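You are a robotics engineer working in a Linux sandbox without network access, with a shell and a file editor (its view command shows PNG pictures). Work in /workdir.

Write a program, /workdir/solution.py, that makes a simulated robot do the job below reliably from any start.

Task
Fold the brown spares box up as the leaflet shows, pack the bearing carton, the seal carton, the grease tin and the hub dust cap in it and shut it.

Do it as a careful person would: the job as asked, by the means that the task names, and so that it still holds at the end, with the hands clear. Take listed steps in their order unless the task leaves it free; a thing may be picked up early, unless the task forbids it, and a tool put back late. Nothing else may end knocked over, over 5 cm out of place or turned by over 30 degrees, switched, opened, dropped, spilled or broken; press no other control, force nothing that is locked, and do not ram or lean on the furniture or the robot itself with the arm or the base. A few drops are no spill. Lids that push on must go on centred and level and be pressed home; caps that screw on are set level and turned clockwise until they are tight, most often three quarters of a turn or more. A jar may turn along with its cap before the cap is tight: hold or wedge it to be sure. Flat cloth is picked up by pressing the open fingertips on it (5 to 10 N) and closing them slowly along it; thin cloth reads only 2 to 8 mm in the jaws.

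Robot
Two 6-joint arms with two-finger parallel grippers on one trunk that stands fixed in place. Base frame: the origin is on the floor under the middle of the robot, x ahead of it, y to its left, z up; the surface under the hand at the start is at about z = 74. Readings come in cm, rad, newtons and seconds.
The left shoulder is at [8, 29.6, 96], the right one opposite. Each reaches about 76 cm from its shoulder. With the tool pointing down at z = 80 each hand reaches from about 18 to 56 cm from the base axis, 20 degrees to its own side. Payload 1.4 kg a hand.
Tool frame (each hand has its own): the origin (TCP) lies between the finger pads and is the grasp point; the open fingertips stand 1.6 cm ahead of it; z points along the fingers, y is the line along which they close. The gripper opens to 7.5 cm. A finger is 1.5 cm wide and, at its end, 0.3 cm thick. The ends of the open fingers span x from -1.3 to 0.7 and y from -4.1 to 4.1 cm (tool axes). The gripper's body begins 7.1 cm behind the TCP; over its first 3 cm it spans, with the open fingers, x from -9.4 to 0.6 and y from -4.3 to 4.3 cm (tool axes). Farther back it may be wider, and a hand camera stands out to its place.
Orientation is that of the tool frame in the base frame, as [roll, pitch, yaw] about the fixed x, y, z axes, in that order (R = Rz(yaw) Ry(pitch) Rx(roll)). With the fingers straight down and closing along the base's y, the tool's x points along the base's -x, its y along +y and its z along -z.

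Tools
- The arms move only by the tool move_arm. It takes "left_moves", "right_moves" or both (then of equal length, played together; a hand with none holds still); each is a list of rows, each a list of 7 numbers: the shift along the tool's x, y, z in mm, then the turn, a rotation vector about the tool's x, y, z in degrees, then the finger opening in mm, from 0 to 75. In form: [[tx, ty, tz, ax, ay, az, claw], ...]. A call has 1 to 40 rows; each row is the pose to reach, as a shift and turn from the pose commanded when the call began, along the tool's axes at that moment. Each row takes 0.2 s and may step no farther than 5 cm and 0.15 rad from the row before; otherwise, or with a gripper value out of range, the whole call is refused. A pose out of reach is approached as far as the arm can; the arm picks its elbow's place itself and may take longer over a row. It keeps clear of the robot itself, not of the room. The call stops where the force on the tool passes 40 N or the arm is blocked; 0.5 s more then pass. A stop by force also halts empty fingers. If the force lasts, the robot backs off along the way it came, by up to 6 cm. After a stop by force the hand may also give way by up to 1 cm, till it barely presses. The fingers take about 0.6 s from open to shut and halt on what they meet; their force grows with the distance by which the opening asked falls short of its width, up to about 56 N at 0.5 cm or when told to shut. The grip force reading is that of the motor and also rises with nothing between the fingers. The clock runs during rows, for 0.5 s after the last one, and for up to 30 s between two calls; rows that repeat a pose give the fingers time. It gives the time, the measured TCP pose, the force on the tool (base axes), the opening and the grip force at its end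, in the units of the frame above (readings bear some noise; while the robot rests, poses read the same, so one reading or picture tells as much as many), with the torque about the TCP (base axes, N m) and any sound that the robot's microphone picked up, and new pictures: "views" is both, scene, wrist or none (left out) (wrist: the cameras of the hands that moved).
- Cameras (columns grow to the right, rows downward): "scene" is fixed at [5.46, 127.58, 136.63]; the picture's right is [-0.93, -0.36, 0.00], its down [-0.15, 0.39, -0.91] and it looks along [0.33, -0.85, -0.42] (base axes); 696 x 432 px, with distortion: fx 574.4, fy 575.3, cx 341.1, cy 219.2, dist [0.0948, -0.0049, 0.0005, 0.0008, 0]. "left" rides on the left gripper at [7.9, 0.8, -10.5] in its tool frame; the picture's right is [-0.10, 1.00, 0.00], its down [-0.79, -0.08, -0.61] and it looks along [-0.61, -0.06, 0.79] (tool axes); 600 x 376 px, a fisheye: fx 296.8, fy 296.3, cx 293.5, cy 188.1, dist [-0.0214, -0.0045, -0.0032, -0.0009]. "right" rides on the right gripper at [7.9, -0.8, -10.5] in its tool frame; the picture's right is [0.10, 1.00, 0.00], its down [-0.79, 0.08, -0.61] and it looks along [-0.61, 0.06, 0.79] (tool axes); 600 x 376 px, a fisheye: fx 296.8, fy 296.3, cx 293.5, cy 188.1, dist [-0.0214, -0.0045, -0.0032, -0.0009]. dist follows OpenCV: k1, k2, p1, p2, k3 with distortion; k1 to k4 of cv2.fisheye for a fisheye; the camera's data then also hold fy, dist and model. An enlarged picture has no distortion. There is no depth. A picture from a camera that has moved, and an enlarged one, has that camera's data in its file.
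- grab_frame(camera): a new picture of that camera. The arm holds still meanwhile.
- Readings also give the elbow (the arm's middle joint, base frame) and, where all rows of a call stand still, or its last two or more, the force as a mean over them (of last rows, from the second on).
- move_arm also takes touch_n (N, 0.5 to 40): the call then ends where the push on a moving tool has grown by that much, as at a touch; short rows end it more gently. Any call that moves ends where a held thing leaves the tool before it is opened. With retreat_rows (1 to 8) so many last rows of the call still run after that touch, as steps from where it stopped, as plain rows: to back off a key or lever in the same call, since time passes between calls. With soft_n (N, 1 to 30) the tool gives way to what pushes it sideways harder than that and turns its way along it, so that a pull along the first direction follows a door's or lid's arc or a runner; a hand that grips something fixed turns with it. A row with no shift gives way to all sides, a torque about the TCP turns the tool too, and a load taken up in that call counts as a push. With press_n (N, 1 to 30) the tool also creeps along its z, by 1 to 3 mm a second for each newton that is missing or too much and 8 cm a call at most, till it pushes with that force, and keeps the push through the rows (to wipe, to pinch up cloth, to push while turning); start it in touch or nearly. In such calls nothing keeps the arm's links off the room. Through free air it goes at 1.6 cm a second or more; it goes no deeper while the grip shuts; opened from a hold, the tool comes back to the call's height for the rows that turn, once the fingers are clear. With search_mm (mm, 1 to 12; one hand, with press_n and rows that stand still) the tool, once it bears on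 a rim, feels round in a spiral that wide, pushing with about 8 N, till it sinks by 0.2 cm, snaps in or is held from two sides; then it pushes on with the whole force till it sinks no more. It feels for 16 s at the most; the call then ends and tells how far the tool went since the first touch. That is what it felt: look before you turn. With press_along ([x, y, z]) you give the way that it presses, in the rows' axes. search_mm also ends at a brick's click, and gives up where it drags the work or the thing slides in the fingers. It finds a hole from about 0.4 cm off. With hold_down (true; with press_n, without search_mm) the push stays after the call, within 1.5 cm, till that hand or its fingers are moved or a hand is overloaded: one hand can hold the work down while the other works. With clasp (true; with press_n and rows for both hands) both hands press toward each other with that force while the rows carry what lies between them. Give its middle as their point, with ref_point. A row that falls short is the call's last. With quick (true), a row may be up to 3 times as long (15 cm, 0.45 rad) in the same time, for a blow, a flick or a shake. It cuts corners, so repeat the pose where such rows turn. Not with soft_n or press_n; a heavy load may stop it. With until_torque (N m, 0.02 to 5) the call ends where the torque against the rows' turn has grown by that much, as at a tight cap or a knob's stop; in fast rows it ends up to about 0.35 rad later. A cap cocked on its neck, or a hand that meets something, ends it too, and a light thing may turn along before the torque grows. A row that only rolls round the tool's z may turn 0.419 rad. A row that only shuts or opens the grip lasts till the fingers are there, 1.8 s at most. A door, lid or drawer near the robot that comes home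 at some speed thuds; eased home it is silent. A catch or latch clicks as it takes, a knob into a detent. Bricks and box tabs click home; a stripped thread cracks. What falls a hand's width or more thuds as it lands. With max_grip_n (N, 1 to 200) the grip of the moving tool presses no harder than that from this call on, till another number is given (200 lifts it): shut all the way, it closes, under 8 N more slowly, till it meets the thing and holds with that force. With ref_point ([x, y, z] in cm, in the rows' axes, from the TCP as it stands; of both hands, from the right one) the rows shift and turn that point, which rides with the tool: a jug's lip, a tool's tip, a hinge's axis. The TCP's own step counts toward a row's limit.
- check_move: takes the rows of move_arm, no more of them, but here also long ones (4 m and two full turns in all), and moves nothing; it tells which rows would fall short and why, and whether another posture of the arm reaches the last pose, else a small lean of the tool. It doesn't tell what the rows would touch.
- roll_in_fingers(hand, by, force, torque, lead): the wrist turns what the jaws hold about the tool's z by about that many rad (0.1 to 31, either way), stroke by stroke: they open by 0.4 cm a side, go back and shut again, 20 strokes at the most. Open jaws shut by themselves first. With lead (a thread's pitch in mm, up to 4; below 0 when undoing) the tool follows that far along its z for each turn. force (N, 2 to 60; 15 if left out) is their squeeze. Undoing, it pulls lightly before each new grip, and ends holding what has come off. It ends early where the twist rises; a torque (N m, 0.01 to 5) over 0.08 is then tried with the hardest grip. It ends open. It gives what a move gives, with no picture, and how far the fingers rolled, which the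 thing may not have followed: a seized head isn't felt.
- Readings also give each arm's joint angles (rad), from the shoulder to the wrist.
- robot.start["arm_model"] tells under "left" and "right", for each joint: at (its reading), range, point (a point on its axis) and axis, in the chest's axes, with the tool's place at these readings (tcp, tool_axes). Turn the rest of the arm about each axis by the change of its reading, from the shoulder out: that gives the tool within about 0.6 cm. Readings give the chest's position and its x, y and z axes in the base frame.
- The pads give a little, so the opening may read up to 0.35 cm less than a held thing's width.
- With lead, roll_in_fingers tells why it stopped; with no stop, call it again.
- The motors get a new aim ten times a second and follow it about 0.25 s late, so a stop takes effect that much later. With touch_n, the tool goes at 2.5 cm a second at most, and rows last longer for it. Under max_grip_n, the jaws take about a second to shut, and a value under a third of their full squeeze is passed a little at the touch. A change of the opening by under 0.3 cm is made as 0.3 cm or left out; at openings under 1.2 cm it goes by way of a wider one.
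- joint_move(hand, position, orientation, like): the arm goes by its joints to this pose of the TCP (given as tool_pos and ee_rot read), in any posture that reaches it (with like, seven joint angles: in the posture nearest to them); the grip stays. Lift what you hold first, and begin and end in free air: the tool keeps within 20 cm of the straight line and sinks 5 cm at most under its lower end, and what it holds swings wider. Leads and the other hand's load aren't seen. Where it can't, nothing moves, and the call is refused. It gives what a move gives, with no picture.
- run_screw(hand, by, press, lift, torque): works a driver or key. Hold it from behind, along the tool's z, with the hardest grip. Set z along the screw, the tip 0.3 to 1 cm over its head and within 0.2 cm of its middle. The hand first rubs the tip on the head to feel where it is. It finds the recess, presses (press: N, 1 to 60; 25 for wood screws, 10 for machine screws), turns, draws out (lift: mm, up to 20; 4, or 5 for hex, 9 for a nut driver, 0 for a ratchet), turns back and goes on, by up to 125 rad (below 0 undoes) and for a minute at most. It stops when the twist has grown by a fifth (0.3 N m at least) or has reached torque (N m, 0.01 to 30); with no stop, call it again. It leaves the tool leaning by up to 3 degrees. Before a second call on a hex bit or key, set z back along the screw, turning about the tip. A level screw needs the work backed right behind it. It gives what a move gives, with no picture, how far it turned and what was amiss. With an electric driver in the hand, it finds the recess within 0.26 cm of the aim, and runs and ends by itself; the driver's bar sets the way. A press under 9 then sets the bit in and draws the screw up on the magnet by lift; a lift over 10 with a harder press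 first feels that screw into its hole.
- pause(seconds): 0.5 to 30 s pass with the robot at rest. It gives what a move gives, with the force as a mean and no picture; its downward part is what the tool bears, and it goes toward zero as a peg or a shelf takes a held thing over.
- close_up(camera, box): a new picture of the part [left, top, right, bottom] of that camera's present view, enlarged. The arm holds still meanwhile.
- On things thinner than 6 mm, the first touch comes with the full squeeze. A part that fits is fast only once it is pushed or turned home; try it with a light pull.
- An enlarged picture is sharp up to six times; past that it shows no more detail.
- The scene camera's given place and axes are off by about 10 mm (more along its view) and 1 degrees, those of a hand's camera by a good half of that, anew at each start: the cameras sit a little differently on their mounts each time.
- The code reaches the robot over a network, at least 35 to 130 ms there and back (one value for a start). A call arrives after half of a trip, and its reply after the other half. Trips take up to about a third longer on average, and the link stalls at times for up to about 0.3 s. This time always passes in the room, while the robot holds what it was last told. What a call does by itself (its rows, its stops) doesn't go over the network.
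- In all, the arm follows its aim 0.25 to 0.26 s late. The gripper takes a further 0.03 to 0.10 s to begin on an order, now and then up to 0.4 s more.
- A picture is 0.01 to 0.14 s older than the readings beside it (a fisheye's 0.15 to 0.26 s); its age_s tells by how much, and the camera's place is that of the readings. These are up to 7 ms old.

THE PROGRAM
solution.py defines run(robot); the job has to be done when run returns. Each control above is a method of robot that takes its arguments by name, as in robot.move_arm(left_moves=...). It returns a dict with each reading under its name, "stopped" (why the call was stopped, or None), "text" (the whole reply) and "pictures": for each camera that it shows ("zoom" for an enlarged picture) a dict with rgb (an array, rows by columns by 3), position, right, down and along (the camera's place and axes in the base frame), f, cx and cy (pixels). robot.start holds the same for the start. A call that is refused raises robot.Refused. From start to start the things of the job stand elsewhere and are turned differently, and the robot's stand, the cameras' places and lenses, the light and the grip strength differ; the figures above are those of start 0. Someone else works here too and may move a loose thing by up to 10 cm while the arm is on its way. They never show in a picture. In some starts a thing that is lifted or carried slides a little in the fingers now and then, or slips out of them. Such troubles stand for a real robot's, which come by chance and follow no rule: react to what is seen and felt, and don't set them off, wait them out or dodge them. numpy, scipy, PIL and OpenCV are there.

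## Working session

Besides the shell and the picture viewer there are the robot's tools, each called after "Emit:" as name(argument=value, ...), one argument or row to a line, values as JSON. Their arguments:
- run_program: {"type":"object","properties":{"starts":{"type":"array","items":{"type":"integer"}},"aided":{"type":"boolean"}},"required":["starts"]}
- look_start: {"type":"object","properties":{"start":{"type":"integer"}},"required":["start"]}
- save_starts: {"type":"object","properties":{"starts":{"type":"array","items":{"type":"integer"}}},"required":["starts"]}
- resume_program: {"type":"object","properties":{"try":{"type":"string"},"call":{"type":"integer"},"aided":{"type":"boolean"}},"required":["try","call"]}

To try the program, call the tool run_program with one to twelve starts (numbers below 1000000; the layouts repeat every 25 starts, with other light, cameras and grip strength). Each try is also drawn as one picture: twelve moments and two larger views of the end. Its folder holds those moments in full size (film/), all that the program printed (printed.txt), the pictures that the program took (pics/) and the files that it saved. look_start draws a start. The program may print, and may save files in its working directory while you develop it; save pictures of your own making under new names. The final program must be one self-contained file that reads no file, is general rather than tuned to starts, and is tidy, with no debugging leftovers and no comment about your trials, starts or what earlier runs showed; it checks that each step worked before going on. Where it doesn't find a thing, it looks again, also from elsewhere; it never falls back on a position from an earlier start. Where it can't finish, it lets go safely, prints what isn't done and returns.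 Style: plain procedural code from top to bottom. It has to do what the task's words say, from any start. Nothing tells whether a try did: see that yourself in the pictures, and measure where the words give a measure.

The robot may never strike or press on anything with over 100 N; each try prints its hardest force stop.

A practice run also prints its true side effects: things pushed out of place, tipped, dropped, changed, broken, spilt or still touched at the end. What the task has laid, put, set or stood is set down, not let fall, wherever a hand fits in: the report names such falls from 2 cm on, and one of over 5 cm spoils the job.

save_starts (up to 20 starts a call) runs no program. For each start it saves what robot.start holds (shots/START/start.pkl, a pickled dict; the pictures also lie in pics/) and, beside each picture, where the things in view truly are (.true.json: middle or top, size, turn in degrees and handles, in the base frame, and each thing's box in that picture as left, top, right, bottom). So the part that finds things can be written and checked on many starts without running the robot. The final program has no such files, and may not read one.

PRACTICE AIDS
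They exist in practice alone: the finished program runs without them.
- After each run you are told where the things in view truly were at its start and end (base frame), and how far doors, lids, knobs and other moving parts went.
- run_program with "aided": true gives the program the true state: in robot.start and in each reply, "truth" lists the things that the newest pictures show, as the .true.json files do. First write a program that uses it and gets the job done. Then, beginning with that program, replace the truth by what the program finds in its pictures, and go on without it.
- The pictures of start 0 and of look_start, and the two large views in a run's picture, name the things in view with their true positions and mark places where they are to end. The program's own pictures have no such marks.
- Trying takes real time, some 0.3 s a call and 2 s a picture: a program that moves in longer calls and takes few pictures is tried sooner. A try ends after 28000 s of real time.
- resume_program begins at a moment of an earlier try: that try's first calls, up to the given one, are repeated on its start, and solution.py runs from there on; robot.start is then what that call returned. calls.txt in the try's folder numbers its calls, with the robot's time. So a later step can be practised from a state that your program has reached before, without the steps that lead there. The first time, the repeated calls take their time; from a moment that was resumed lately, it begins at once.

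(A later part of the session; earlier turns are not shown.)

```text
truly, at the end (base frame, cm): brown spares box middle [39.1, 1.7, 74.1], turned -159.0 degrees; brown spares box inside top [39.1, 1.5, 74.3], turned -159.0 degrees; brown spares box wall top middle [35.9, 10.0, 79.5], turned to 88.4 degrees (shut 90.0, open 0.0); brown spares box front wall middle [35.8, 10.3, 76.8], turned to 89.5 degrees (shut 90.0, open 0.0); brown spares box left front ear middle [41.2, 12.0, 76.8], turned to 89.6 degrees (shut 90.0, open 0.0); brown spares box inner wall middle [36.0, 9.6, 76.9], turned to 90.9 degrees (shut 90.0, open 0.0); brown spares box lid flap middle [36.2, 9.2, 77.3], turned to 87.3 degrees (shut 90.0, open 0.0); brown spares box right back ear middle [36.9, -8.6, 76.8], turned to 89.6 degrees (shut 90.0, open 0.0); brown spares box back wall middle [42.4, -6.9, 76.8], turned to 87.6 degrees (shut 90.0, open 0.0); brown spares box lid middle [39.3, 1.0, 79.5], turned to 92.3 degrees (shut 90.0, open 0.0); brown spares box right lid wing middle [31.6, -1.6, 77.4], turned to 90.5 degrees (shut 90.0, open 0.0); brown spares box right side middle [31.0, -1.4, 76.8], turned to 89.3 degrees (shut 90.0, open 0.0); brown spares box left side middle [47.1, 4.8, 76.8], turned to 89.7 degrees (shut 90.0, open 0.0)
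truly, parts that move: brown spares box right side turns from 90 (shut) to 0 (open) degrees: 0 at the start, 0 to 149.5 on the way, 89.3 at the end; brown spares box right back ear turns from 90 (shut) to 0 (open) degrees: 0 at the start, -33.1 to 161.5 on the way, 89.6 at the end; brown spares box right front ear turns from 90 (shut) to 0 (open) degrees: -0 at the start, -32.7 to 152 on the way, 89.6 at the end; brown spares box lid flap turns from 90 (shut) to 0 (open) degrees: 0 at the start, -15.6 to 106.2 on the way, 87.3 at the end; brown spares box back wall turns from 90 (shut) to 0 (open) degrees: -0 at the start, -1 to 90.6 on the way, 87.6 at the end; brown spares box front wall turns from 90 (shut) to 0 (open) degrees: -0 at the start, -0.3 to 90.6 on the way, 89.5 at the end; brown spares box right lid wing turns from 90 (shut) to 0 (open) degrees: 0 at the start, 0 to 154.1 on the way, 90.5 at the end; brown spares box wall top turns from 90 (shut) to 0 (open) degrees: -0 at the start, -2.1 to 90 on the way, 88.4 at the end
The box is folded, packed and shut.

start 6017: the program ran to its end; ended at 1364 s after 541 calls; force stops 0; side effects: none; picture: runs/074_start6017/film.png
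truly, at the start (base frame, cm): brown spares box middle [49.0, -5.7, 74.1], turned -155.0 degrees; bearing carton middle [62.9, 34.0, 75.0], turned -2.0 degrees; brown spares box inside top [49.0, -5.9, 74.3], turned -155.0 degrees; seal carton middle [39.3, 36.5, 74.9], turned 61.0 degrees; grease tin middle [44.5, -50.9, 75.1], turned 127.0 degrees; hub dust cap middle [37.9, -27.6, 75.1], turned 129.0 degrees; brown spares box inner wall middle [41.6, 10.5, 74.1], turned to -0.0 degrees (shut 90.0, open 0.0); brown spares box right front ear middle [33.8, 0.3, 74.1], turned to -0.0 degrees (shut 90.0, open 0.0); brown spares box wall top middle [42.8, 7.8, 74.1], turned to -0.0 degrees (shut 90.0, open 0.0); brown spares box front wall middle [44.1, 5.1, 74.1], turned to -0.0 degrees (shut 90.0, open 0.0); brown spares box right side middle [38.7, -10.4, 74.1], turned to 0.0 degrees (shut 90.0, open 0.0); brown spares box right back ear middle [43.6, -21.1, 74.1], turned to 0.0 degrees (shut 90.0, open 0.0); brown spares box left front ear middle [54.4, 9.7, 74.1], turned to -0.0 degrees (shut 90.0, open 0.0); brown spares box back wall middle [53.9, -16.5, 74.1], turned to -0.0 degrees (shut 90.0, open 0.0); brown spares box right lid wing middle [49.4, -31.3, 74.1], turned to 0.0 degrees (shut 90.0, open 0.0); brown spares box left side middle [59.3, -1.0, 74.1], turned to 0.0 degrees (shut 90.0, open 0.0)
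truly, at the end (base frame, cm): brown spares box middle [38.4, 2.0, 74.1], turned -157.0 degrees; brown spares box inside top [38.5, 1.9, 74.3], turned -157.0 degrees; brown spares box wall top middle [35.0, 10.2, 79.5], turned to 88.5 degrees (shut 90.0, open 0.0); brown spares box front wall middle [34.9, 10.5, 76.8], turned to 89.5 degrees (shut 90.0, open 0.0); brown spares box left front ear middle [40.3, 12.4, 76.8], turned to 89.6 degrees (shut 90.0, open 0.0); brown spares box inner wall middle [35.1, 9.8, 76.9], turned to 90.9 degrees (shut 90.0, open 0.0); brown spares box lid flap middle [35.3, 9.4, 77.0], turned to 86.5 degrees (shut 90.0, open 0.0); brown spares box right back ear middle [36.6, -8.4, 76.8], turned to 89.6 degrees (shut 90.0, open 0.0); brown spares box back wall middle [42.0, -6.5, 76.8], turned to 87.7 degrees (shut 90.0, open 0.0); brown spares box lid middle [38.7, 1.4, 79.3], turned to 93.0 degrees (shut 90.0, open 0.0); brown spares box right lid wing middle [31.0, -1.5, 77.3], turned to 90.8 degrees (shut 90.0, open 0.0); brown spares box left side middle [46.4, 5.4, 76.8], turned to 90.2 degrees (shut 90.0, open 0.0); brown spares box left lid wing middle [46.1, 4.8, 77.3], turned to 91.7 degrees (shut 90.0, open 0.0); brown spares box right side middle [30.4, -1.3, 76.8], turned to 89.4 degrees (shut 90.0, open 0.0)
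truly, parts that move: brown spares box inner wall turns from 90 (shut) to 0 (open) degrees: -0 at the start, -0.4 to 130.1 on the way, 90.9 at the end; brown spares box right front ear turns from 90 (shut) to 0 (open) degrees: -0 at the start, -36.7 to 151.8 on the way, 89.6 at the end; brown spares box wall top turns from 90 (shut) to 0 (open) degrees: -0 at the start, -2.1 to 90 on the way, 88.5 at the end; brown spares box front wall turns from 90 (shut) to 0 (open) degrees: -0 at the start, -0.3 to 90.6 on the way, 89.5 at the end; brown spares box right side turns from 90 (shut) to 0 (open) degrees: 0 at the start, 0 to 150.4 on the way, 89.4 at the end; brown spares box right back ear turns from 90 (shut) to 0 (open) degrees: 0 at the start, -37.1 to 161.6 on the way, 89.6 at the end; brown spares box left front ear turns from 90 (shut) to 0 (open) degrees: -0 at the start, -42.6 to 151.7 on the way, 89.6 at the end; brown spares box back wall turns from 90 (shut) to 0 (open) degrees: -0 at the start, -1.8 to 90.6 on the way, 87.7 at the end
The box is folded, packed and shut.

start 6019: the program ran to its end; ended at 1376 s after 548 calls; force stops 0; side effects: none; picture: runs/074_start6019/film.png
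truly, at the start (base frame, cm): brown spares box middle [51.1, 7.1, 74.1], turned 153.0 degrees; bearing carton middle [72.3, 32.5, 75.0], turned -43.0 degrees; brown spares box inside top [51.0, 7.0, 74.3], turned 153.0 degrees; seal carton middle [30.5, 18.0, 74.9], turned -176.0 degrees; grease tin middle [49.1, -37.8, 75.1], turned -155.0 degrees; hub dust cap middle [55.9, -28.4, 75.1], turned 94.0 degrees; brown spares box right lid wing middle [31.4, -9.3, 74.1], turned to 0.0 degrees (shut 90.0, open 0.0); brown spares box lid middle [40.7, -13.6, 74.1], turned to 0.0 degrees (shut 90.0, open 0.0); brown spares box lid flap middle [35.9, -23.2, 74.1], turned to 0.0 degrees (shut 90.0, open 0.0); brown spares box right back ear middle [35.7, 1.7, 74.1], turned to 0.0 degrees (shut 90.0, open 0.0); brown spares box right side middle [41.0, 12.2, 74.1], turned to 0.0 degrees (shut 90.0, open 0.0); brown spares box back wall middle [45.8, -3.5, 74.1], turned to -0.0 degrees (shut 90.0, open 0.0); brown spares box left lid wing middle [49.8, -18.5, 74.1], turned to 0.0 degrees (shut 90.0, open 0.0); brown spares box right front ear middle [46.3, 22.7, 74.1], turned to -0.0 degrees (shut 90.0, open 0.0); brown spares box left back ear middle [55.9, -8.5, 74.1], turned to 0.0 degrees (shut 90.0, open 0.0); brown spares box front wall middle [56.4, 17.7, 74.1], turned to -0.0 degrees (shut 90.0, open 0.0)
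truly, at the end (base frame, cm): brown spares box middle [38.1, 2.0, 74.1], turned -153.0 degrees; bearing carton middle [38.8, 7.2, 75.3], turned -151.0 degrees; brown spares box inside top [38.1, 1.9, 74.3], turned -153.0 degrees; brown spares box wall top middle [34.1, 9.9, 79.5], turned to 89.1 degrees (shut 90.0, open 0.0); brown spares box left front ear middle [39.2, 12.5, 76.8], turned to 89.6 degrees (shut 90.0, open 0.0); brown spares box front wall middle [34.0, 10.2, 76.8], turned to 89.5 degrees (shut 90.0, open 0.0); brown spares box inner wall middle [34.3, 9.6, 76.8], turned to 90.4 degrees (shut 90.0, open 0.0); brown spares box lid flap middle [34.5, 9.2, 77.3], turned to 87.1 degrees (shut 90.0, open 0.0); brown spares box right back ear middle [36.9, -8.5, 76.8], turned to 89.5 degrees (shut 90.0, open 0.0); brown spares box right front ear middle [29.0, 7.4, 76.8], turned to 89.6 degrees (shut 90.0, open 0.0); brown spares box back wall middle [42.2, -6.3, 76.8], turned to 87.6 degrees (shut 90.0, open 0.0); brown spares box right lid wing middle [30.9, -2.0, 77.4], turned to 90.2 degrees (shut 90.0, open 0.0); brown spares box right side middle [30.3, -1.9, 76.8], turned to 89.3 degrees (shut 90.0, open 0.0); brown spares box lid middle [38.4, 1.4, 79.5], turned to 92.3 degrees (shut 90.0, open 0.0); brown spares box left lid wing middle [45.5, 5.3, 77.4], turned to 92.0 degrees (shut 90.0, open 0.0); brown spares box left side middle [45.8, 5.9, 76.8], turned to 90.4 degrees (shut 90.0, open 0.0)
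truly, parts that move: brown spares box right lid wing turns from 90 (shut) to 0 (open) degrees: 0 at the start, 0 to 153.6 on the way, 90.2 at the end; brown spares box lid turns from 90 (shut) to 0 (open) degrees: 0 at the start, -0.3 to 92.3 on the way, 92.3 at the end; brown spares box lid flap turns from 90 (shut) to 0 (open) degrees: 0 at the start, -15.5 to 107.2 on the way, 87.1 at the end; brown spares box right back ear turns from 90 (shut) to 0 (open) degrees: 0 at the start, -39.2 to 161.3 on the way, 89.5 at the end; brown spares box right side turns from 90 (shut) to 0 (open) degrees: 0 at the start, 0 to 150.8 on the way, 89.3 at the end; brown spares box back wall turns from 90 (shut) to 0 (open) degrees: -0 at the start, -2.1 to 90.5 on the way, 87.6 at the end; brown spares box left lid wing turns from 90 (shut) to 0 (open) degrees: 0 at the start, 0 to 156.4 on the way, 92 at the end; brown spares box right front ear turns from 90 (shut) to 0 (open) degrees: -0 at the start, -38.8 to 151.8 on the way, 89.6 at the end
The box is folded, packed and shut.

start 6022: the program ran to its end; ended at 1417 s after 571 calls; force stops 1, the hardest at 40 N; side effects: none; picture: runs/074_start6022/film.png
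truly, at the start (base frame, cm): brown spares box middle [41.0, -0.3, 74.1], turned -143.0 degrees; bearing carton middle [69.1, 28.5, 75.0], turned -96.0 degrees; brown spares box inside top [41.1, -0.4, 74.3], turned -143.0 degrees; seal carton middle [59.9, 40.7, 74.9], turned -153.0 degrees; grease tin middle [64.7, -42.8, 75.1], turned 173.0 degrees; hub dust cap middle [39.7, -35.1, 75.1], turned -38.0 degrees; brown spares box right back ear middle [39.2, -16.5, 74.1], turned to 0.0 degrees (shut 90.0, open 0.0); brown spares box right side middle [32.0, -7.2, 74.1], turned to 0.0 degrees (shut 90.0, open 0.0); brown spares box right lid wing middle [47.1, -25.2, 74.1], turned to 0.0 degrees (shut 90.0, open 0.0); brown spares box back wall middle [48.2, -9.7, 74.1], turned to -0.0 degrees (shut 90.0, open 0.0); brown spares box lid middle [55.1, -18.6, 74.1], turned to 0.0 degrees (shut 90.0, open 0.0); brown spares box right front ear middle [24.9, 2.2, 74.1], turned to -0.0 degrees (shut 90.0, open 0.0); brown spares box left back ear middle [57.1, -2.7, 74.1], turned to 0.0 degrees (shut 90.0, open 0.0); brown spares box front wall middle [33.8, 9.1, 74.1], turned to -0.0 degrees (shut 90.0, open 0.0); brown spares box lid flap middle [61.7, -27.2, 74.1], turned to 0.0 degrees (shut 90.0, open 0.0); brown spares box left side middle [50.0, 6.6, 74.1], turned to 0.0 degrees (shut 90.0, open 0.0)
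truly, at the end (base frame, cm): brown spares box middle [39.5, 2.6, 74.1], turned -157.0 degrees; brown spares box inside top [39.6, 2.4, 74.3], turned -157.0 degrees; brown spares box wall top middle [36.0, 10.7, 79.5], turned to 87.9 degrees (shut 90.0, open 0.0); brown spares box front wall middle [35.9, 11.0, 76.8], turned to 89.5 degrees (shut 90.0, open 0.0); brown spares box left front ear middle [41.3, 13.0, 76.8], turned to 89.6 degrees (shut 90.0, open 0.0); brown spares box inner wall middle [36.2, 10.4, 76.9], turned to 91.3 degrees (shut 90.0, open 0.0); brown spares box lid flap middle [36.4, 10.0, 77.2], turned to 87.9 degrees (shut 90.0, open 0.0); brown spares box right back ear middle [37.6, -7.8, 76.8], turned to 89.9 degrees (shut 90.0, open 0.0); brown spares box back wall middle [43.1, -5.9, 76.8], turned to 88.1 degrees (shut 90.0, open 0.0); brown spares box lid middle [39.8, 2.0, 79.4], turned to 91.9 degrees (shut 90.0, open 0.0); brown spares box right lid wing middle [32.1, -0.9, 77.4], turned to 92.2 degrees (shut 90.0, open 0.0); brown spares box left lid wing middle [47.1, 5.5, 77.4], turned to 92.2 degrees (shut 90.0, open 0.0); brown spares box left side middle [47.5, 6.0, 76.8], turned to 89.6 degrees (shut 90.0, open 0.0); brown spares box right side middle [31.5, -0.8, 76.8], turned to 89.3 degrees (shut 90.0, open 0.0)
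truly, parts that move: brown spares box right back ear turns from 90 (shut) to 0 (open) degrees: 0 at the start, -35 to 161 on the way, 89.9 at the end; brown spares box right side turns from 90 (shut) to 0 (open) degrees: 0 at the start, 0 to 149.9 on the way, 89.3 at the end; brown spares box right lid wing turns from 90 (shut) to 0 (open) degrees: 0 at the start, 0 to 157.6 on the way, 92.2 at the end; brown spares box back wall turns from 90 (shut) to 0 (open) degrees: -0 at the start, -1.3 to 90.6 on the way, 88.1 at the end; brown spares box lid turns from 90 (shut) to 0 (open) degrees: 0 at the start, -0.7 to 91.9 on the way, 91.9 at the end; brown spares box right front ear turns from 90 (shut) to 0 (open) degrees: -0 at the start, -34.6 to 152.4 on the way, 89.6 at the end; brown spares box left back ear turns from 90 (shut) to 0 (open) degrees: 0 at the start, -40.6 to 160.1 on the way, 89.8 at the end; brown spares box front wall turns from 90 (shut) to 0 (open) degrees: -0 at the start, -0.3 to 90.6 on the way, 89.5 at the end
Trying again: a move was cut short: stopped in row 6 (right hand): the force on the tool passed its limit at 40 N (the readings are from after the stop); the commanded pose is now the measured one.
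The box is folded, packed and shut.
```

```bash
cd /workdir; cp solution.py dev/good_final_074.py; ls runs/074_start6000/film; ls runs/074_start6000/pics | tail -16; cat > dev/montage.py <<'E'
# the last wrist pictures of the open box and of the shut box, per run
import sys,glob,os,cv2,numpy as np
tiles=[]
for run in sorted(glob.glob(f'/workdir/runs/{sys.argv[1]}_start*')):
    pics=sorted(glob.glob(run+'/pics/*_left.png')+glob.glob(run+'/pics/*_right.png'))
    row=[]
    for f in (pics[int(sys.argv[2])],pics[-1]):
        im=cv2.imread(f)[0:270,120:480]; im=cv2.rotate(im,cv2.ROTATE_180)
        cv2.putText(im,os.path.basename(run)[9:]+' '+os.path.basename(f)[:-4],(4,16),0,0.55,(0,255,255),2); row.append(im)
    tiles.append(np.hstack(row))
tiles+=[0*tiles[0]]*(-len(tiles)%2)
cv2.imwrite('/tmp/montage.png',np.vstack([np.hstack(tiles[i:i+2]) for i in range(0,len(tiles),2)]))
E
python3 dev/montage.py 074 -4
```

```text
00_0s.png
01_53s.png
02_113s.png
03_162s.png
04_224s.png
05_360s.png
06_500s.png
07_772s.png
08_908s.png
09_1064s.png
10_1313s.png
11_1486s.png
646_right.json
646_right.png
651_right.json
651_right.png
656_right.json
656_right.png
659_left.json
659_left.png
660_right.json
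660_right.png
663_left.json
663_left.png
675_left.json
675_left.png
676_right.json
676_right.png
```

View /tmp/montage.png

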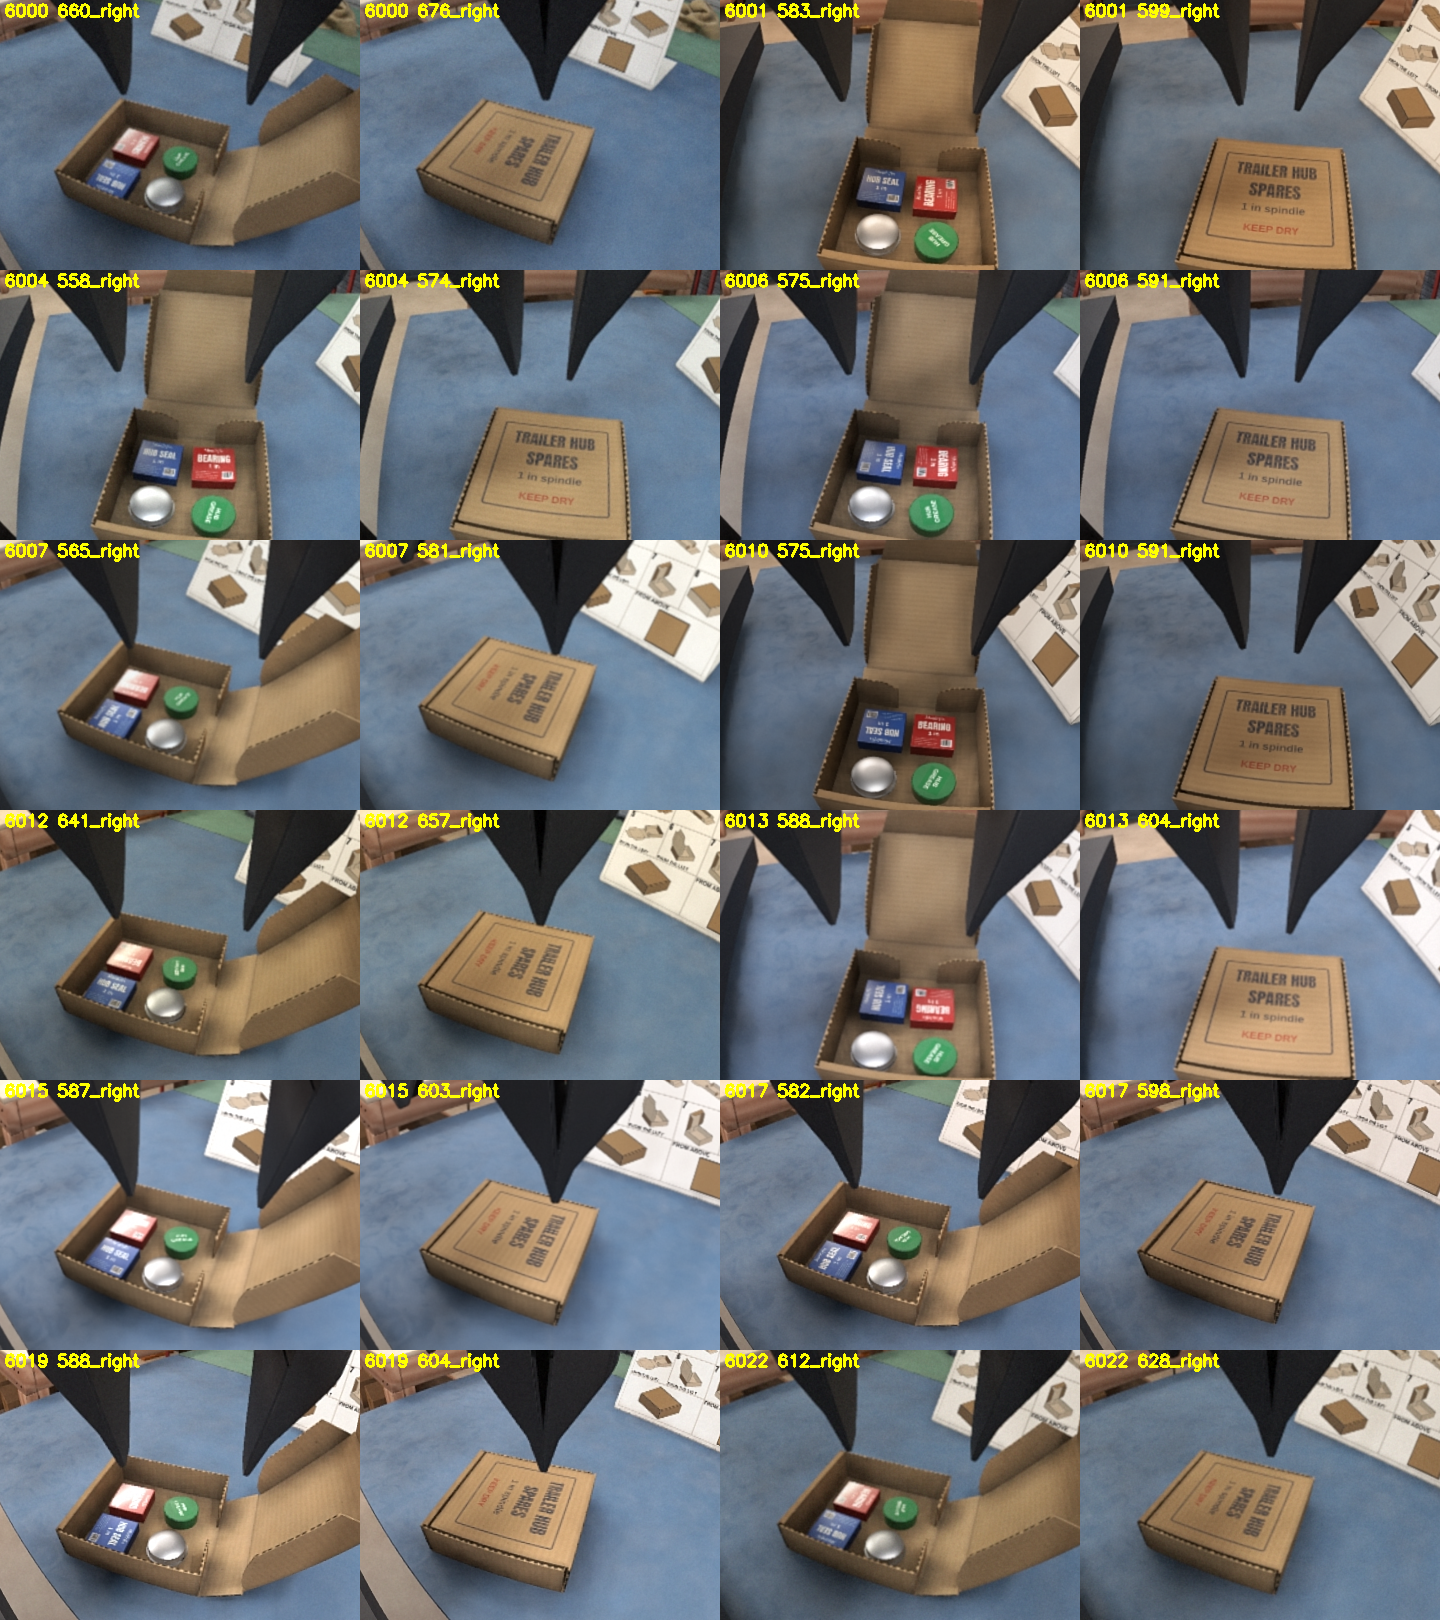

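Emit:
run_program(
  starts=[7002,7003,7005,7008,7009,7011,7014,7016,7018,7020,7021,7023],
  aided=false,
)

```text
start 7002: the program ran to its end; ended at 556 s after 273 calls; force stops 0; side effects: none; picture: runs/075_start7002/film.png
truly, at the start (base frame, cm): brown spares box middle [50.1, 14.8, 74.1], turned 164.0 degrees; bearing carton middle [67.0, 43.6, 75.0], turned 107.0 degrees; brown spares box inside top [50.1, 14.6, 74.3], turned 164.0 degrees; seal carton middle [29.4, 16.1, 74.9], turned 5.0 degrees; grease tin middle [62.4, -21.3, 75.1], turned -30.0 degrees; hub dust cap middle [25.6, -19.5, 75.1], turned 105.0 degrees; brown spares box right lid wing middle [33.7, -4.9, 74.1], turned to 0.0 degrees (shut 90.0, open 0.0); brown spares box right back ear middle [36.0, 6.6, 74.1], turned to 0.0 degrees (shut 90.0, open 0.0); brown spares box lid middle [43.7, -7.4, 74.1], turned to 0.0 degrees (shut 90.0, open 0.0); brown spares box lid flap middle [40.7, -17.8, 74.1], turned to 0.0 degrees (shut 90.0, open 0.0); brown spares box right side middle [39.3, 17.9, 74.1], turned to 0.0 degrees (shut 90.0, open 0.0); brown spares box back wall middle [46.8, 3.4, 74.1], turned to -0.0 degrees (shut 90.0, open 0.0); brown spares box right front ear middle [42.6, 29.2, 74.1], turned to -0.0 degrees (shut 90.0, open 0.0); brown spares box left lid wing middle [53.5, -10.6, 74.1], turned to 0.0 degrees (shut 90.0, open 0.0); brown spares box front wall middle [53.4, 26.1, 74.1], turned to -0.0 degrees (shut 90.0, open 0.0); brown spares box wall top middle [54.3, 29.0, 74.1], turned to -0.0 degrees (shut 90.0, open 0.0)
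truly, at the end (base frame, cm): brown spares box middle [50.1, 14.8, 74.1], turned 164.0 degrees; bearing carton middle [47.9, 45.9, 75.0], turned 105.0 degrees; brown spares box inside top [50.1, 14.6, 74.3], turned 164.0 degrees; seal carton middle [22.3, 17.9, 74.9], turned 10.0 degrees; grease tin middle [39.7, -40.6, 75.1], turned -56.0 degrees; hub dust cap middle [50.6, -40.8, 75.1], turned 4.0 degrees; brown spares box right front ear middle [42.6, 29.2, 74.1], turned to -0.0 degrees (shut 90.0, open 0.0); brown spares box right side middle [39.3, 17.9, 74.1], turned to 0.0 degrees (shut 90.0, open 0.0); brown spares box lid flap middle [40.7, -17.8, 74.1], turned to 0.0 degrees (shut 90.0, open 0.0); brown spares box wall top middle [54.3, 29.0, 74.1], turned to -0.0 degrees (shut 90.0, open 0.0); brown spares box inner wall middle [55.1, 31.8, 74.1], turned to -0.0 degrees (shut 90.0, open 0.0); brown spares box front wall middle [53.4, 26.1, 74.1], turned to -0.0 degrees (shut 90.0, open 0.0); brown spares box right back ear middle [36.0, 6.6, 74.1], turned to 0.0 degrees (shut 90.0, open 0.0); brown spares box right lid wing middle [33.7, -4.9, 74.1], turned to 0.0 degrees (shut 90.0, open 0.0); brown spares box lid middle [43.7, -7.4, 74.1], turned to 0.0 degrees (shut 90.0, open 0.0)
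truly, parts that move: brown spares box right lid wing turns from 90 (shut) to 0 (open) degrees: 0 at the start, 0 to 0 on the way, 0 at the end; brown spares box right back ear turns from 90 (shut) to 0 (open) degrees: 0 at the start, 0 to 0 on the way, 0 at the end; brown spares box lid turns from 90 (shut) to 0 (open) degrees: 0 at the start, 0 to 0 on the way, 0 at the end; brown spares box lid flap turns from 90 (shut) to 0 (open) degrees: 0 at the start, 0 to 0 on the way, 0 at the end; brown spares box right side turns from 90 (shut) to 0 (open) degrees: 0 at the start, 0 to 0 on the way, 0 at the end; brown spares box back wall turns from 90 (shut) to 0 (open) degrees: -0 at the start, -0 to -0 on the way, -0 at the end; brown spares box right front ear turns from 90 (shut) to 0 (open) degrees: -0 at the start, -0 to -0 on the way, -0 at the end; brown spares box left lid wing turns from 90 (shut) to 0 (open) degrees: 0 at the start, 0 to 0 on the way, 0 at the end
Trying again: a move was cut short: out of reach.
a move was cut short: out of reach
Trying again: a move was cut short: out of reach.
a move was cut short: out of reach
Trying again: a move was cut short: out of reach.
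a move was cut short: out of reach
Trying again: a move was cut short: out of reach.
a move was cut short: out of reach
Trying again: a move was cut short: out of reach.
a move was cut short: out of reach
Not done: folding the box, packing the parts, shutting the box, because the seal carton could not be moved.

start 7003: the program ran to its end; ended at 1396 s after 558 calls; force stops 0; side effects: none; picture: runs/075_start7003/film.png
truly, at the start (base frame, cm): brown spares box middle [46.4, 9.8, 74.1], turned -175.0 degrees; bearing carton middle [48.3, 45.6, 75.0], turned 30.0 degrees; brown spares box inside top [46.4, 9.6, 74.3], turned -175.0 degrees; seal carton middle [29.9, 34.1, 74.9], turned -111.0 degrees; grease tin middle [45.8, -39.7, 75.1], turned 26.0 degrees; hub dust cap middle [33.5, -33.1, 75.1], turned -132.0 degrees; brown spares box right lid wing middle [38.4, -14.6, 74.1], turned to 0.0 degrees (shut 90.0, open 0.0); brown spares box right back ear middle [36.2, -3.0, 74.1], turned to 0.0 degrees (shut 90.0, open 0.0); brown spares box right front ear middle [34.0, 20.4, 74.1], turned to -0.0 degrees (shut 90.0, open 0.0); brown spares box front wall middle [45.2, 21.5, 74.1], turned to -0.0 degrees (shut 90.0, open 0.0); brown spares box lid middle [48.6, -13.2, 74.1], turned to 0.0 degrees (shut 90.0, open 0.0); brown spares box wall top middle [45.0, 24.5, 74.1], turned to -0.0 degrees (shut 90.0, open 0.0); brown spares box right side middle [35.1, 8.7, 74.1], turned to 0.0 degrees (shut 90.0, open 0.0); brown spares box inner wall middle [44.7, 27.5, 74.1], turned to -0.0 degrees (shut 90.0, open 0.0); brown spares box back wall middle [47.5, -2.0, 74.1], turned to -0.0 degrees (shut 90.0, open 0.0); brown spares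 box lid flap middle [49.6, -24.0, 74.1], turned to 0.0 degrees (shut 90.0, open 0.0)
truly, at the end (base frame, cm): brown spares box middle [38.3, 1.9, 74.1], turned -156.0 degrees; bearing carton middle [39.0, 7.0, 75.3], turned -66.0 degrees; brown spares box inside top [38.3, 1.8, 74.3], turned -156.0 degrees; brown spares box wall top middle [34.6, 10.0, 79.5], turned to 87.1 degrees (shut 90.0, open 0.0); brown spares box left front ear middle [39.8, 12.4, 76.8], turned to 89.6 degrees (shut 90.0, open 0.0); brown spares box front wall middle [34.4, 10.3, 76.8], turned to 89.5 degrees (shut 90.0, open 0.0); brown spares box inner wall middle [34.7, 9.7, 76.9], turned to 92.3 degrees (shut 90.0, open 0.0); brown spares box lid flap middle [34.9, 9.3, 77.3], turned to 87.6 degrees (shut 90.0, open 0.0); brown spares box right back ear middle [36.7, -8.5, 76.8], turned to 89.9 degrees (shut 90.0, open 0.0); brown spares box back wall middle [42.1, -6.5, 76.8], turned to 87.9 degrees (shut 90.0, open 0.0); brown spares box right lid wing middle [30.9, -1.8, 77.4], turned to 89.7 degrees (shut 90.0, open 0.0); brown spares box right side middle [30.3, -1.6, 76.8], turned to 89.2 degrees (shut 90.0, open 0.0); brown spares box lid middle [38.5, 1.3, 79.5], turned to 92.0 degrees (shut 90.0, open 0.0); brown spares box left lid wing middle [45.8, 5.0, 77.4], turned to 91.3 degrees (shut 90.0, open 0.0); brown spares box left side middle [46.2, 5.5, 76.8], turned to 89.2 degrees (shut 90.0, open 0.0)
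truly, parts that move: brown spares box right lid wing turns from 90 (shut) to 0 (open) degrees: 0 at the start, 0 to 152.3 on the way, 89.7 at the end; brown spares box right back ear turns from 90 (shut) to 0 (open) degrees: 0 at the start, -35.7 to 160.5 on the way, 89.9 at the end; brown spares box right front ear turns from 90 (shut) to 0 (open) degrees: -0 at the start, -35.3 to 152.1 on the way, 89.6 at the end; brown spares box front wall turns from 90 (shut) to 0 (open) degrees: -0 at the start, -0.4 to 90.6 on the way, 89.5 at the end; brown spares box lid turns from 90 (shut) to 0 (open) degrees: 0 at the start, -0.9 to 92 on the way, 92 at the end; brown spares box wall top turns from 90 (shut) to 0 (open) degrees: -0 at the start, -2.3 to 90.6 on the way, 87.1 at the end; brown spares box right side turns from 90 (shut) to 0 (open) degrees: 0 at the start, 0 to 150.1 on the way, 89.2 at the end; brown spares box inner wall turns from 90 (shut) to 0 (open) degrees: -0 at the start, -0.1 to 129.5 on the way, 92.3 at the end
The box is folded, packed and shut.

start 7005: the program ran to its end; ended at 1343 s after 546 calls; force stops 0; side effects: none; picture: runs/075_start7005/film.png
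truly, at the start (base frame, cm): brown spares box middle [47.7, -0.9, 74.1], turned -167.0 degrees; bearing carton middle [29.1, 4.2, 75.0], turned 89.0 degrees; brown spares box inside top [47.7, -1.0, 74.3], turned -167.0 degrees; seal carton middle [60.6, 22.5, 74.9], turned 152.0 degrees; grease tin middle [49.1, -44.3, 75.1], turned -166.0 degrees; hub dust cap middle [30.9, -34.9, 75.1], turned 75.0 degrees; brown spares box right front ear middle [34.1, 8.0, 74.1], turned to -0.0 degrees (shut 90.0, open 0.0); brown spares box right back ear middle [39.3, -14.9, 74.1], turned to 0.0 degrees (shut 90.0, open 0.0); brown spares box right lid wing middle [43.0, -26.1, 74.1], turned to 0.0 degrees (shut 90.0, open 0.0); brown spares box right side middle [36.7, -3.4, 74.1], turned to -0.0 degrees (shut 90.0, open 0.0); brown spares box front wall middle [45.1, 10.6, 74.1], turned to -0.0 degrees (shut 90.0, open 0.0); brown spares box wall top middle [44.4, 13.6, 74.1], turned to -0.0 degrees (shut 90.0, open 0.0); brown spares box inner wall middle [43.7, 16.4, 74.1], turned to -0.0 degrees (shut 90.0, open 0.0); brown spares box lid middle [52.9, -23.4, 74.1], turned to 0.0 degrees (shut 90.0, open 0.0); brown spares box back wall middle [50.4, -12.4, 74.1], turned to -0.0 degrees (shut 90.0, open 0.0); brown spares box left front ear middle [56.1, 13.1, 74.1], turned to -0.0 degrees (shut 90.0, open 0.0)
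truly, at the end (base frame, cm): brown spares box middle [40.0, 2.6, 74.1], turned -157.0 degrees; brown spares box inside top [40.0, 2.4, 74.3], turned -157.0 degrees; seal carton middle [34.7, 4.7, 75.2], turned 113.0 degrees; brown spares box wall top middle [36.5, 10.7, 79.5], turned to 88.6 degrees (shut 90.0, open 0.0); brown spares box front wall middle [36.3, 11.0, 76.8], turned to 89.5 degrees (shut 90.0, open 0.0); brown spares box left front ear middle [41.7, 12.9, 76.8], turned to 89.6 degrees (shut 90.0, open 0.0); brown spares box inner wall middle [36.6, 10.3, 76.9], turned to 90.9 degrees (shut 90.0, open 0.0); brown spares box lid flap middle [36.8, 9.9, 77.2], turned to 87.0 degrees (shut 90.0, open 0.0); brown spares box right back ear middle [38.2, -7.8, 76.8], turned to 89.5 degrees (shut 90.0, open 0.0); brown spares box back wall middle [43.6, -6.0, 76.8], turned to 87.6 degrees (shut 90.0, open 0.0); brown spares box lid middle [40.2, 1.9, 79.4], turned to 92.5 degrees (shut 90.0, open 0.0); brown spares box right lid wing middle [32.6, -1.0, 77.3], turned to 90.4 degrees (shut 90.0, open 0.0); brown spares box right side middle [32.0, -0.9, 76.8], turned to 89.3 degrees (shut 90.0, open 0.0); brown spares box left side middle [47.9, 6.0, 76.8], turned to 90.2 degrees (shut 90.0, open 0.0)
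truly, parts that move: brown spares box right front ear turns from 90 (shut) to 0 (open) degrees: -0 at the start, -35.2 to 151.9 on the way, 89.6 at the end; brown spares box right back ear turns from 90 (shut) to 0 (open) degrees: 0 at the start, -35.6 to 160 on the way, 89.5 at the end; brown spares box right lid wing turns from 90 (shut) to 0 (open) degrees: 0 at the start, 0 to 153.8 on the way, 90.4 at the end; brown spares box right side turns from 90 (shut) to 0 (open) degrees: -0 at the start, -0 to 150.2 on the way, 89.3 at the end; brown spares box front wall turns from 90 (shut) to 0 (open) degrees: -0 at the start, -0.4 to 90.6 on the way, 89.5 at the end; brown spares box wall top turns from 90 (shut) to 0 (open) degrees: -0 at the start, -2.2 to 90 on the way, 88.6 at the end; brown spares box inner wall turns from 90 (shut) to 0 (open) degrees: -0 at the start, -0 to 130.7 on the way, 90.9 at the end; brown spares box lid turns from 90 (shut) to 0 (open) degrees: 0 at the start, -0.2 to 92.5 on the way, 92.5 at the end
The box is folded, packed and shut.

start 7008: the program ran to its end; ended at 1296 s after 516 calls; force stops 0; side effects: none; picture: runs/075_start7008/film.png
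truly, at the start (base frame, cm): brown spares box middle [44.7, 5.0, 74.1], turned 176.0 degrees; bearing carton middle [57.9, 33.8, 75.0], turned -130.0 degrees; brown spares box inside top [44.7, 4.8, 74.3], turned 176.0 degrees; seal carton middle [35.3, 32.0, 74.9], turned -110.0 degrees; grease tin middle [41.4, -41.4, 75.1], turned 3.0 degrees; hub dust cap middle [50.4, -45.9, 75.1], turned -155.0 degrees; brown spares box right side middle [33.4, 5.8, 74.1], turned to 0.0 degrees (shut 90.0, open 0.0); brown spares box right front ear middle [34.3, 17.5, 74.1], turned to -0.0 degrees (shut 90.0, open 0.0); brown spares box front wall middle [45.6, 16.7, 74.1], turned to -0.0 degrees (shut 90.0, open 0.0); brown spares box right lid wing middle [32.7, -17.7, 74.1], turned to 0.0 degrees (shut 90.0, open 0.0); brown spares box right back ear middle [32.5, -5.9, 74.1], turned to 0.0 degrees (shut 90.0, open 0.0); brown spares box wall top middle [45.8, 19.7, 74.1], turned to -0.0 degrees (shut 90.0, open 0.0); brown spares box inner wall middle [46.0, 22.7, 74.1], turned to -0.0 degrees (shut 90.0, open 0.0); brown spares box lid middle [43.0, -18.1, 74.1], turned to 0.0 degrees (shut 90.0, open 0.0); brown spares box back wall middle [43.8, -6.8, 74.1], turned to -0.0 degrees (shut 90.0, open 0.0); brown spares box lid flap middle [42.2, -28.9, 74.1], turned to 0.0 degrees (shut 90.0, open 0.0)
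truly, at the end (base frame, cm): brown spares box middle [37.9, 2.3, 74.1], turned -156.0 degrees; bearing carton middle [38.9, 7.1, 75.3], turned 113.0 degrees; brown spares box inside top [37.9, 2.2, 74.3], turned -156.0 degrees; brown spares box wall top middle [34.3, 10.5, 79.5], turned to 88.8 degrees (shut 90.0, open 0.0); brown spares box left front ear middle [39.6, 12.7, 76.8], turned to 89.6 degrees (shut 90.0, open 0.0); brown spares box front wall middle [34.2, 10.8, 76.8], turned to 89.5 degrees (shut 90.0, open 0.0); brown spares box inner wall middle [34.5, 10.1, 76.9], turned to 90.8 degrees (shut 90.0, open 0.0); brown spares box lid flap middle [34.7, 9.7, 77.3], turned to 87.1 degrees (shut 90.0, open 0.0); brown spares box right back ear middle [36.1, -8.1, 76.8], turned to 89.4 degrees (shut 90.0, open 0.0); brown spares box back wall middle [41.6, -6.2, 76.8], turned to 87.7 degrees (shut 90.0, open 0.0); brown spares box right lid wing middle [30.6, -1.2, 77.4], turned to 91.5 degrees (shut 90.0, open 0.0); brown spares box lid middle [38.2, 1.7, 79.5], turned to 92.2 degrees (shut 90.0, open 0.0); brown spares box right side middle [29.9, -1.1, 76.8], turned to 89.3 degrees (shut 90.0, open 0.0); brown spares box left lid wing middle [45.5, 5.2, 77.4], turned to 92.7 degrees (shut 90.0, open 0.0); brown spares box left side middle [45.8, 5.8, 76.8], turned to 90.2 degrees (shut 90.0, open 0.0)
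truly, parts that move: brown spares box right side turns from 90 (shut) to 0 (open) degrees: 0 at the start, 0 to 151.6 on the way, 89.3 at the end; brown spares box right front ear turns from 90 (shut) to 0 (open) degrees: -0 at the start, -40.7 to 152.7 on the way, 89.6 at the end; brown spares box front wall turns from 90 (shut) to 0 (open) degrees: -0 at the start, -0.3 to 90.6 on the way, 89.5 at the end; brown spares box right lid wing turns from 90 (shut) to 0 (open) degrees: 0 at the start, 0 to 155.7 on the way, 91.5 at the end; brown spares box right back ear turns from 90 (shut) to 0 (open) degrees: 0 at the start, -41.1 to 160.5 on the way, 89.4 at the end; brown spares box wall top turns from 90 (shut) to 0 (open) degrees: -0 at the start, -2.4 to 89.8 on the way, 88.8 at the end; brown spares box inner wall turns from 90 (shut) to 0 (open) degrees: -0 at the start, -0.2 to 129.5 on the way, 90.8 at the end; brown spares box lid turns from 90 (shut) to 0 (open) degrees: 0 at the start, -0.2 to 92.2 on the way, 92.2 at the end
The box is folded, packed and shut.

start 7009: the program ran to its end; ended at 1286 s after 526 calls; force stops 0; side effects: none; picture: runs/075_start7009/film.png
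truly, at the start (base frame, cm): brown spares box middle [51.1, 8.4, 74.1], turned 164.0 degrees; bearing carton middle [47.6, 41.1, 75.0], turned -164.0 degrees; brown spares box inside top [51.0, 8.2, 74.3], turned 164.0 degrees; seal carton middle [60.7, 32.2, 74.9], turned -169.0 degrees; grease tin middle [49.8, -37.4, 75.1], turned 71.0 degrees; hub dust cap middle [41.0, -33.6, 75.1], turned -92.0 degrees; brown spares box right lid wing middle [34.9, -11.5, 74.1], turned to 0.0 degrees (shut 90.0, open 0.0); brown spares box right back ear middle [37.0, 0.1, 74.1], turned to 0.0 degrees (shut 90.0, open 0.0); brown spares box lid middle [44.8, -13.9, 74.1], turned to 0.0 degrees (shut 90.0, open 0.0); brown spares box lid flap middle [41.9, -24.4, 74.1], turned to 0.0 degrees (shut 90.0, open 0.0); brown spares box back wall middle [47.9, -3.0, 74.1], turned to -0.0 degrees (shut 90.0, open 0.0); brown spares box right side middle [40.2, 11.4, 74.1], turned to 0.0 degrees (shut 90.0, open 0.0); brown spares box left lid wing middle [54.7, -17.0, 74.1], turned to 0.0 degrees (shut 90.0, open 0.0); brown spares box left back ear middle [58.8, -6.0, 74.1], turned to 0.0 degrees (shut 90.0, open 0.0); brown spares box right front ear middle [43.3, 22.7, 74.1], turned to -0.0 degrees (shut 90.0, open 0.0); brown spares box left side middle [62.0, 5.3, 74.1], turned to 0.0 degrees (shut 90.0, open 0.0)
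truly, at the end (base frame, cm): brown spares box middle [38.9, 1.3, 74.1], turned -157.0 degrees; brown spares box inside top [39.0, 1.2, 74.3], turned -157.0 degrees; seal carton middle [33.7, 3.7, 75.2], turned 114.0 degrees; brown spares box wall top middle [35.5, 9.5, 79.5], turned to 88.0 degrees (shut 90.0, open 0.0); brown spares box front wall middle [35.4, 9.8, 76.8], turned to 89.5 degrees (shut 90.0, open 0.0); brown spares box left front ear middle [40.8, 11.7, 76.8], turned to 89.6 degrees (shut 90.0, open 0.0); brown spares box inner wall middle [35.6, 9.2, 76.9], turned to 91.5 degrees (shut 90.0, open 0.0); brown spares box lid flap middle [35.8, 8.7, 77.3], turned to 87.2 degrees (shut 90.0, open 0.0); brown spares box right back ear middle [37.0, -9.0, 76.8], turned to 89.5 degrees (shut 90.0, open 0.0); brown spares box back wall middle [42.5, -7.2, 76.8], turned to 87.6 degrees (shut 90.0, open 0.0); brown spares box right lid wing middle [31.5, -2.2, 77.4], turned to 89.8 degrees (shut 90.0, open 0.0); brown spares box right side middle [30.9, -2.0, 76.8], turned to 89.3 degrees (shut 90.0, open 0.0); brown spares box lid middle [39.2, 0.7, 79.5], turned to 92.3 degrees (shut 90.0, open 0.0); brown spares box left lid wing middle [46.5, 4.2, 77.4], turned to 92.0 degrees (shut 90.0, open 0.0); brown spares box left side middle [46.9, 4.7, 76.8], turned to 89.6 degrees (shut 90.0, open 0.0)
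truly, parts that move: brown spares box right lid wing turns from 90 (shut) to 0 (open) degrees: 0 at the start, 0 to 152.3 on the way, 89.8 at the end; brown spares box right back ear turns from 90 (shut) to 0 (open) degrees: 0 at the start, -37.3 to 161.8 on the way, 89.5 at the end; brown spares box lid turns from 90 (shut) to 0 (open) degrees: 0 at the start, -1 to 92.3 on the way, 92.3 at the end; brown spares box lid flap turns from 90 (shut) to 0 (open) degrees: 0 at the start, -14.5 to 110.2 on the way, 87.2 at the end; brown spares box back wall turns from 90 (shut) to 0 (open) degrees: -0 at the start, -1.4 to 90.5 on the way, 87.6 at the end; brown spares box right side turns from 90 (shut) to 0 (open) degrees: 0 at the start, 0 to 150.5 on the way, 89.3 at the end; brown spares box left lid wing turns from 90 (shut) to 0 (open) degrees: 0 at the start, 0 to 156.5 on the way, 92 at the end; brown spares box left back ear turns from 90 (shut) to 0 (open) degrees: 0 at the start, -41.8 to 156.6 on the way, 89.5 at the end
The box is folded, packed and shut.

start 7011: the program ran to its end; ended at 1307 s after 525 calls; force stops 0; side effects: none; picture: runs/075_start7011/film.png
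truly, at the start (base frame, cm): brown spares box middle [48.0, 4.2, 74.1], turned -169.0 degrees; bearing carton middle [43.8, 33.5, 75.0], turned -70.0 degrees; brown spares box inside top [48.0, 4.1, 74.3], turned -169.0 degrees; seal carton middle [42.5, 44.7, 74.9], turned -166.0 degrees; grease tin middle [65.4, -38.0, 75.1], turned 100.0 degrees; hub dust cap middle [33.2, -23.0, 75.1], turned 152.0 degrees; brown spares box right front ear middle [34.6, 13.5, 74.1], turned to -0.0 degrees (shut 90.0, open 0.0); brown spares box right side middle [36.9, 2.0, 74.1], turned to 0.0 degrees (shut 90.0, open 0.0); brown spares box front wall middle [45.6, 15.8, 74.1], turned to -0.0 degrees (shut 90.0, open 0.0); brown spares box wall top middle [45.0, 18.8, 74.1], turned to -0.0 degrees (shut 90.0, open 0.0); brown spares box inner wall middle [44.5, 21.6, 74.1], turned to -0.0 degrees (shut 90.0, open 0.0); brown spares box right back ear middle [39.3, -9.5, 74.1], turned to 0.0 degrees (shut 90.0, open 0.0); brown spares box left front ear middle [56.7, 18.0, 74.1], turned to -0.0 degrees (shut 90.0, open 0.0); brown spares box back wall middle [50.3, -7.3, 74.1], turned to -0.0 degrees (shut 90.0, open 0.0); brown spares box lid flap middle [54.8, -29.0, 74.1], turned to 0.0 degrees (shut 90.0, open 0.0); brown spares box left side middle [59.1, 6.5, 74.1], turned to 0.0 degrees (shut 90.0, open 0.0)
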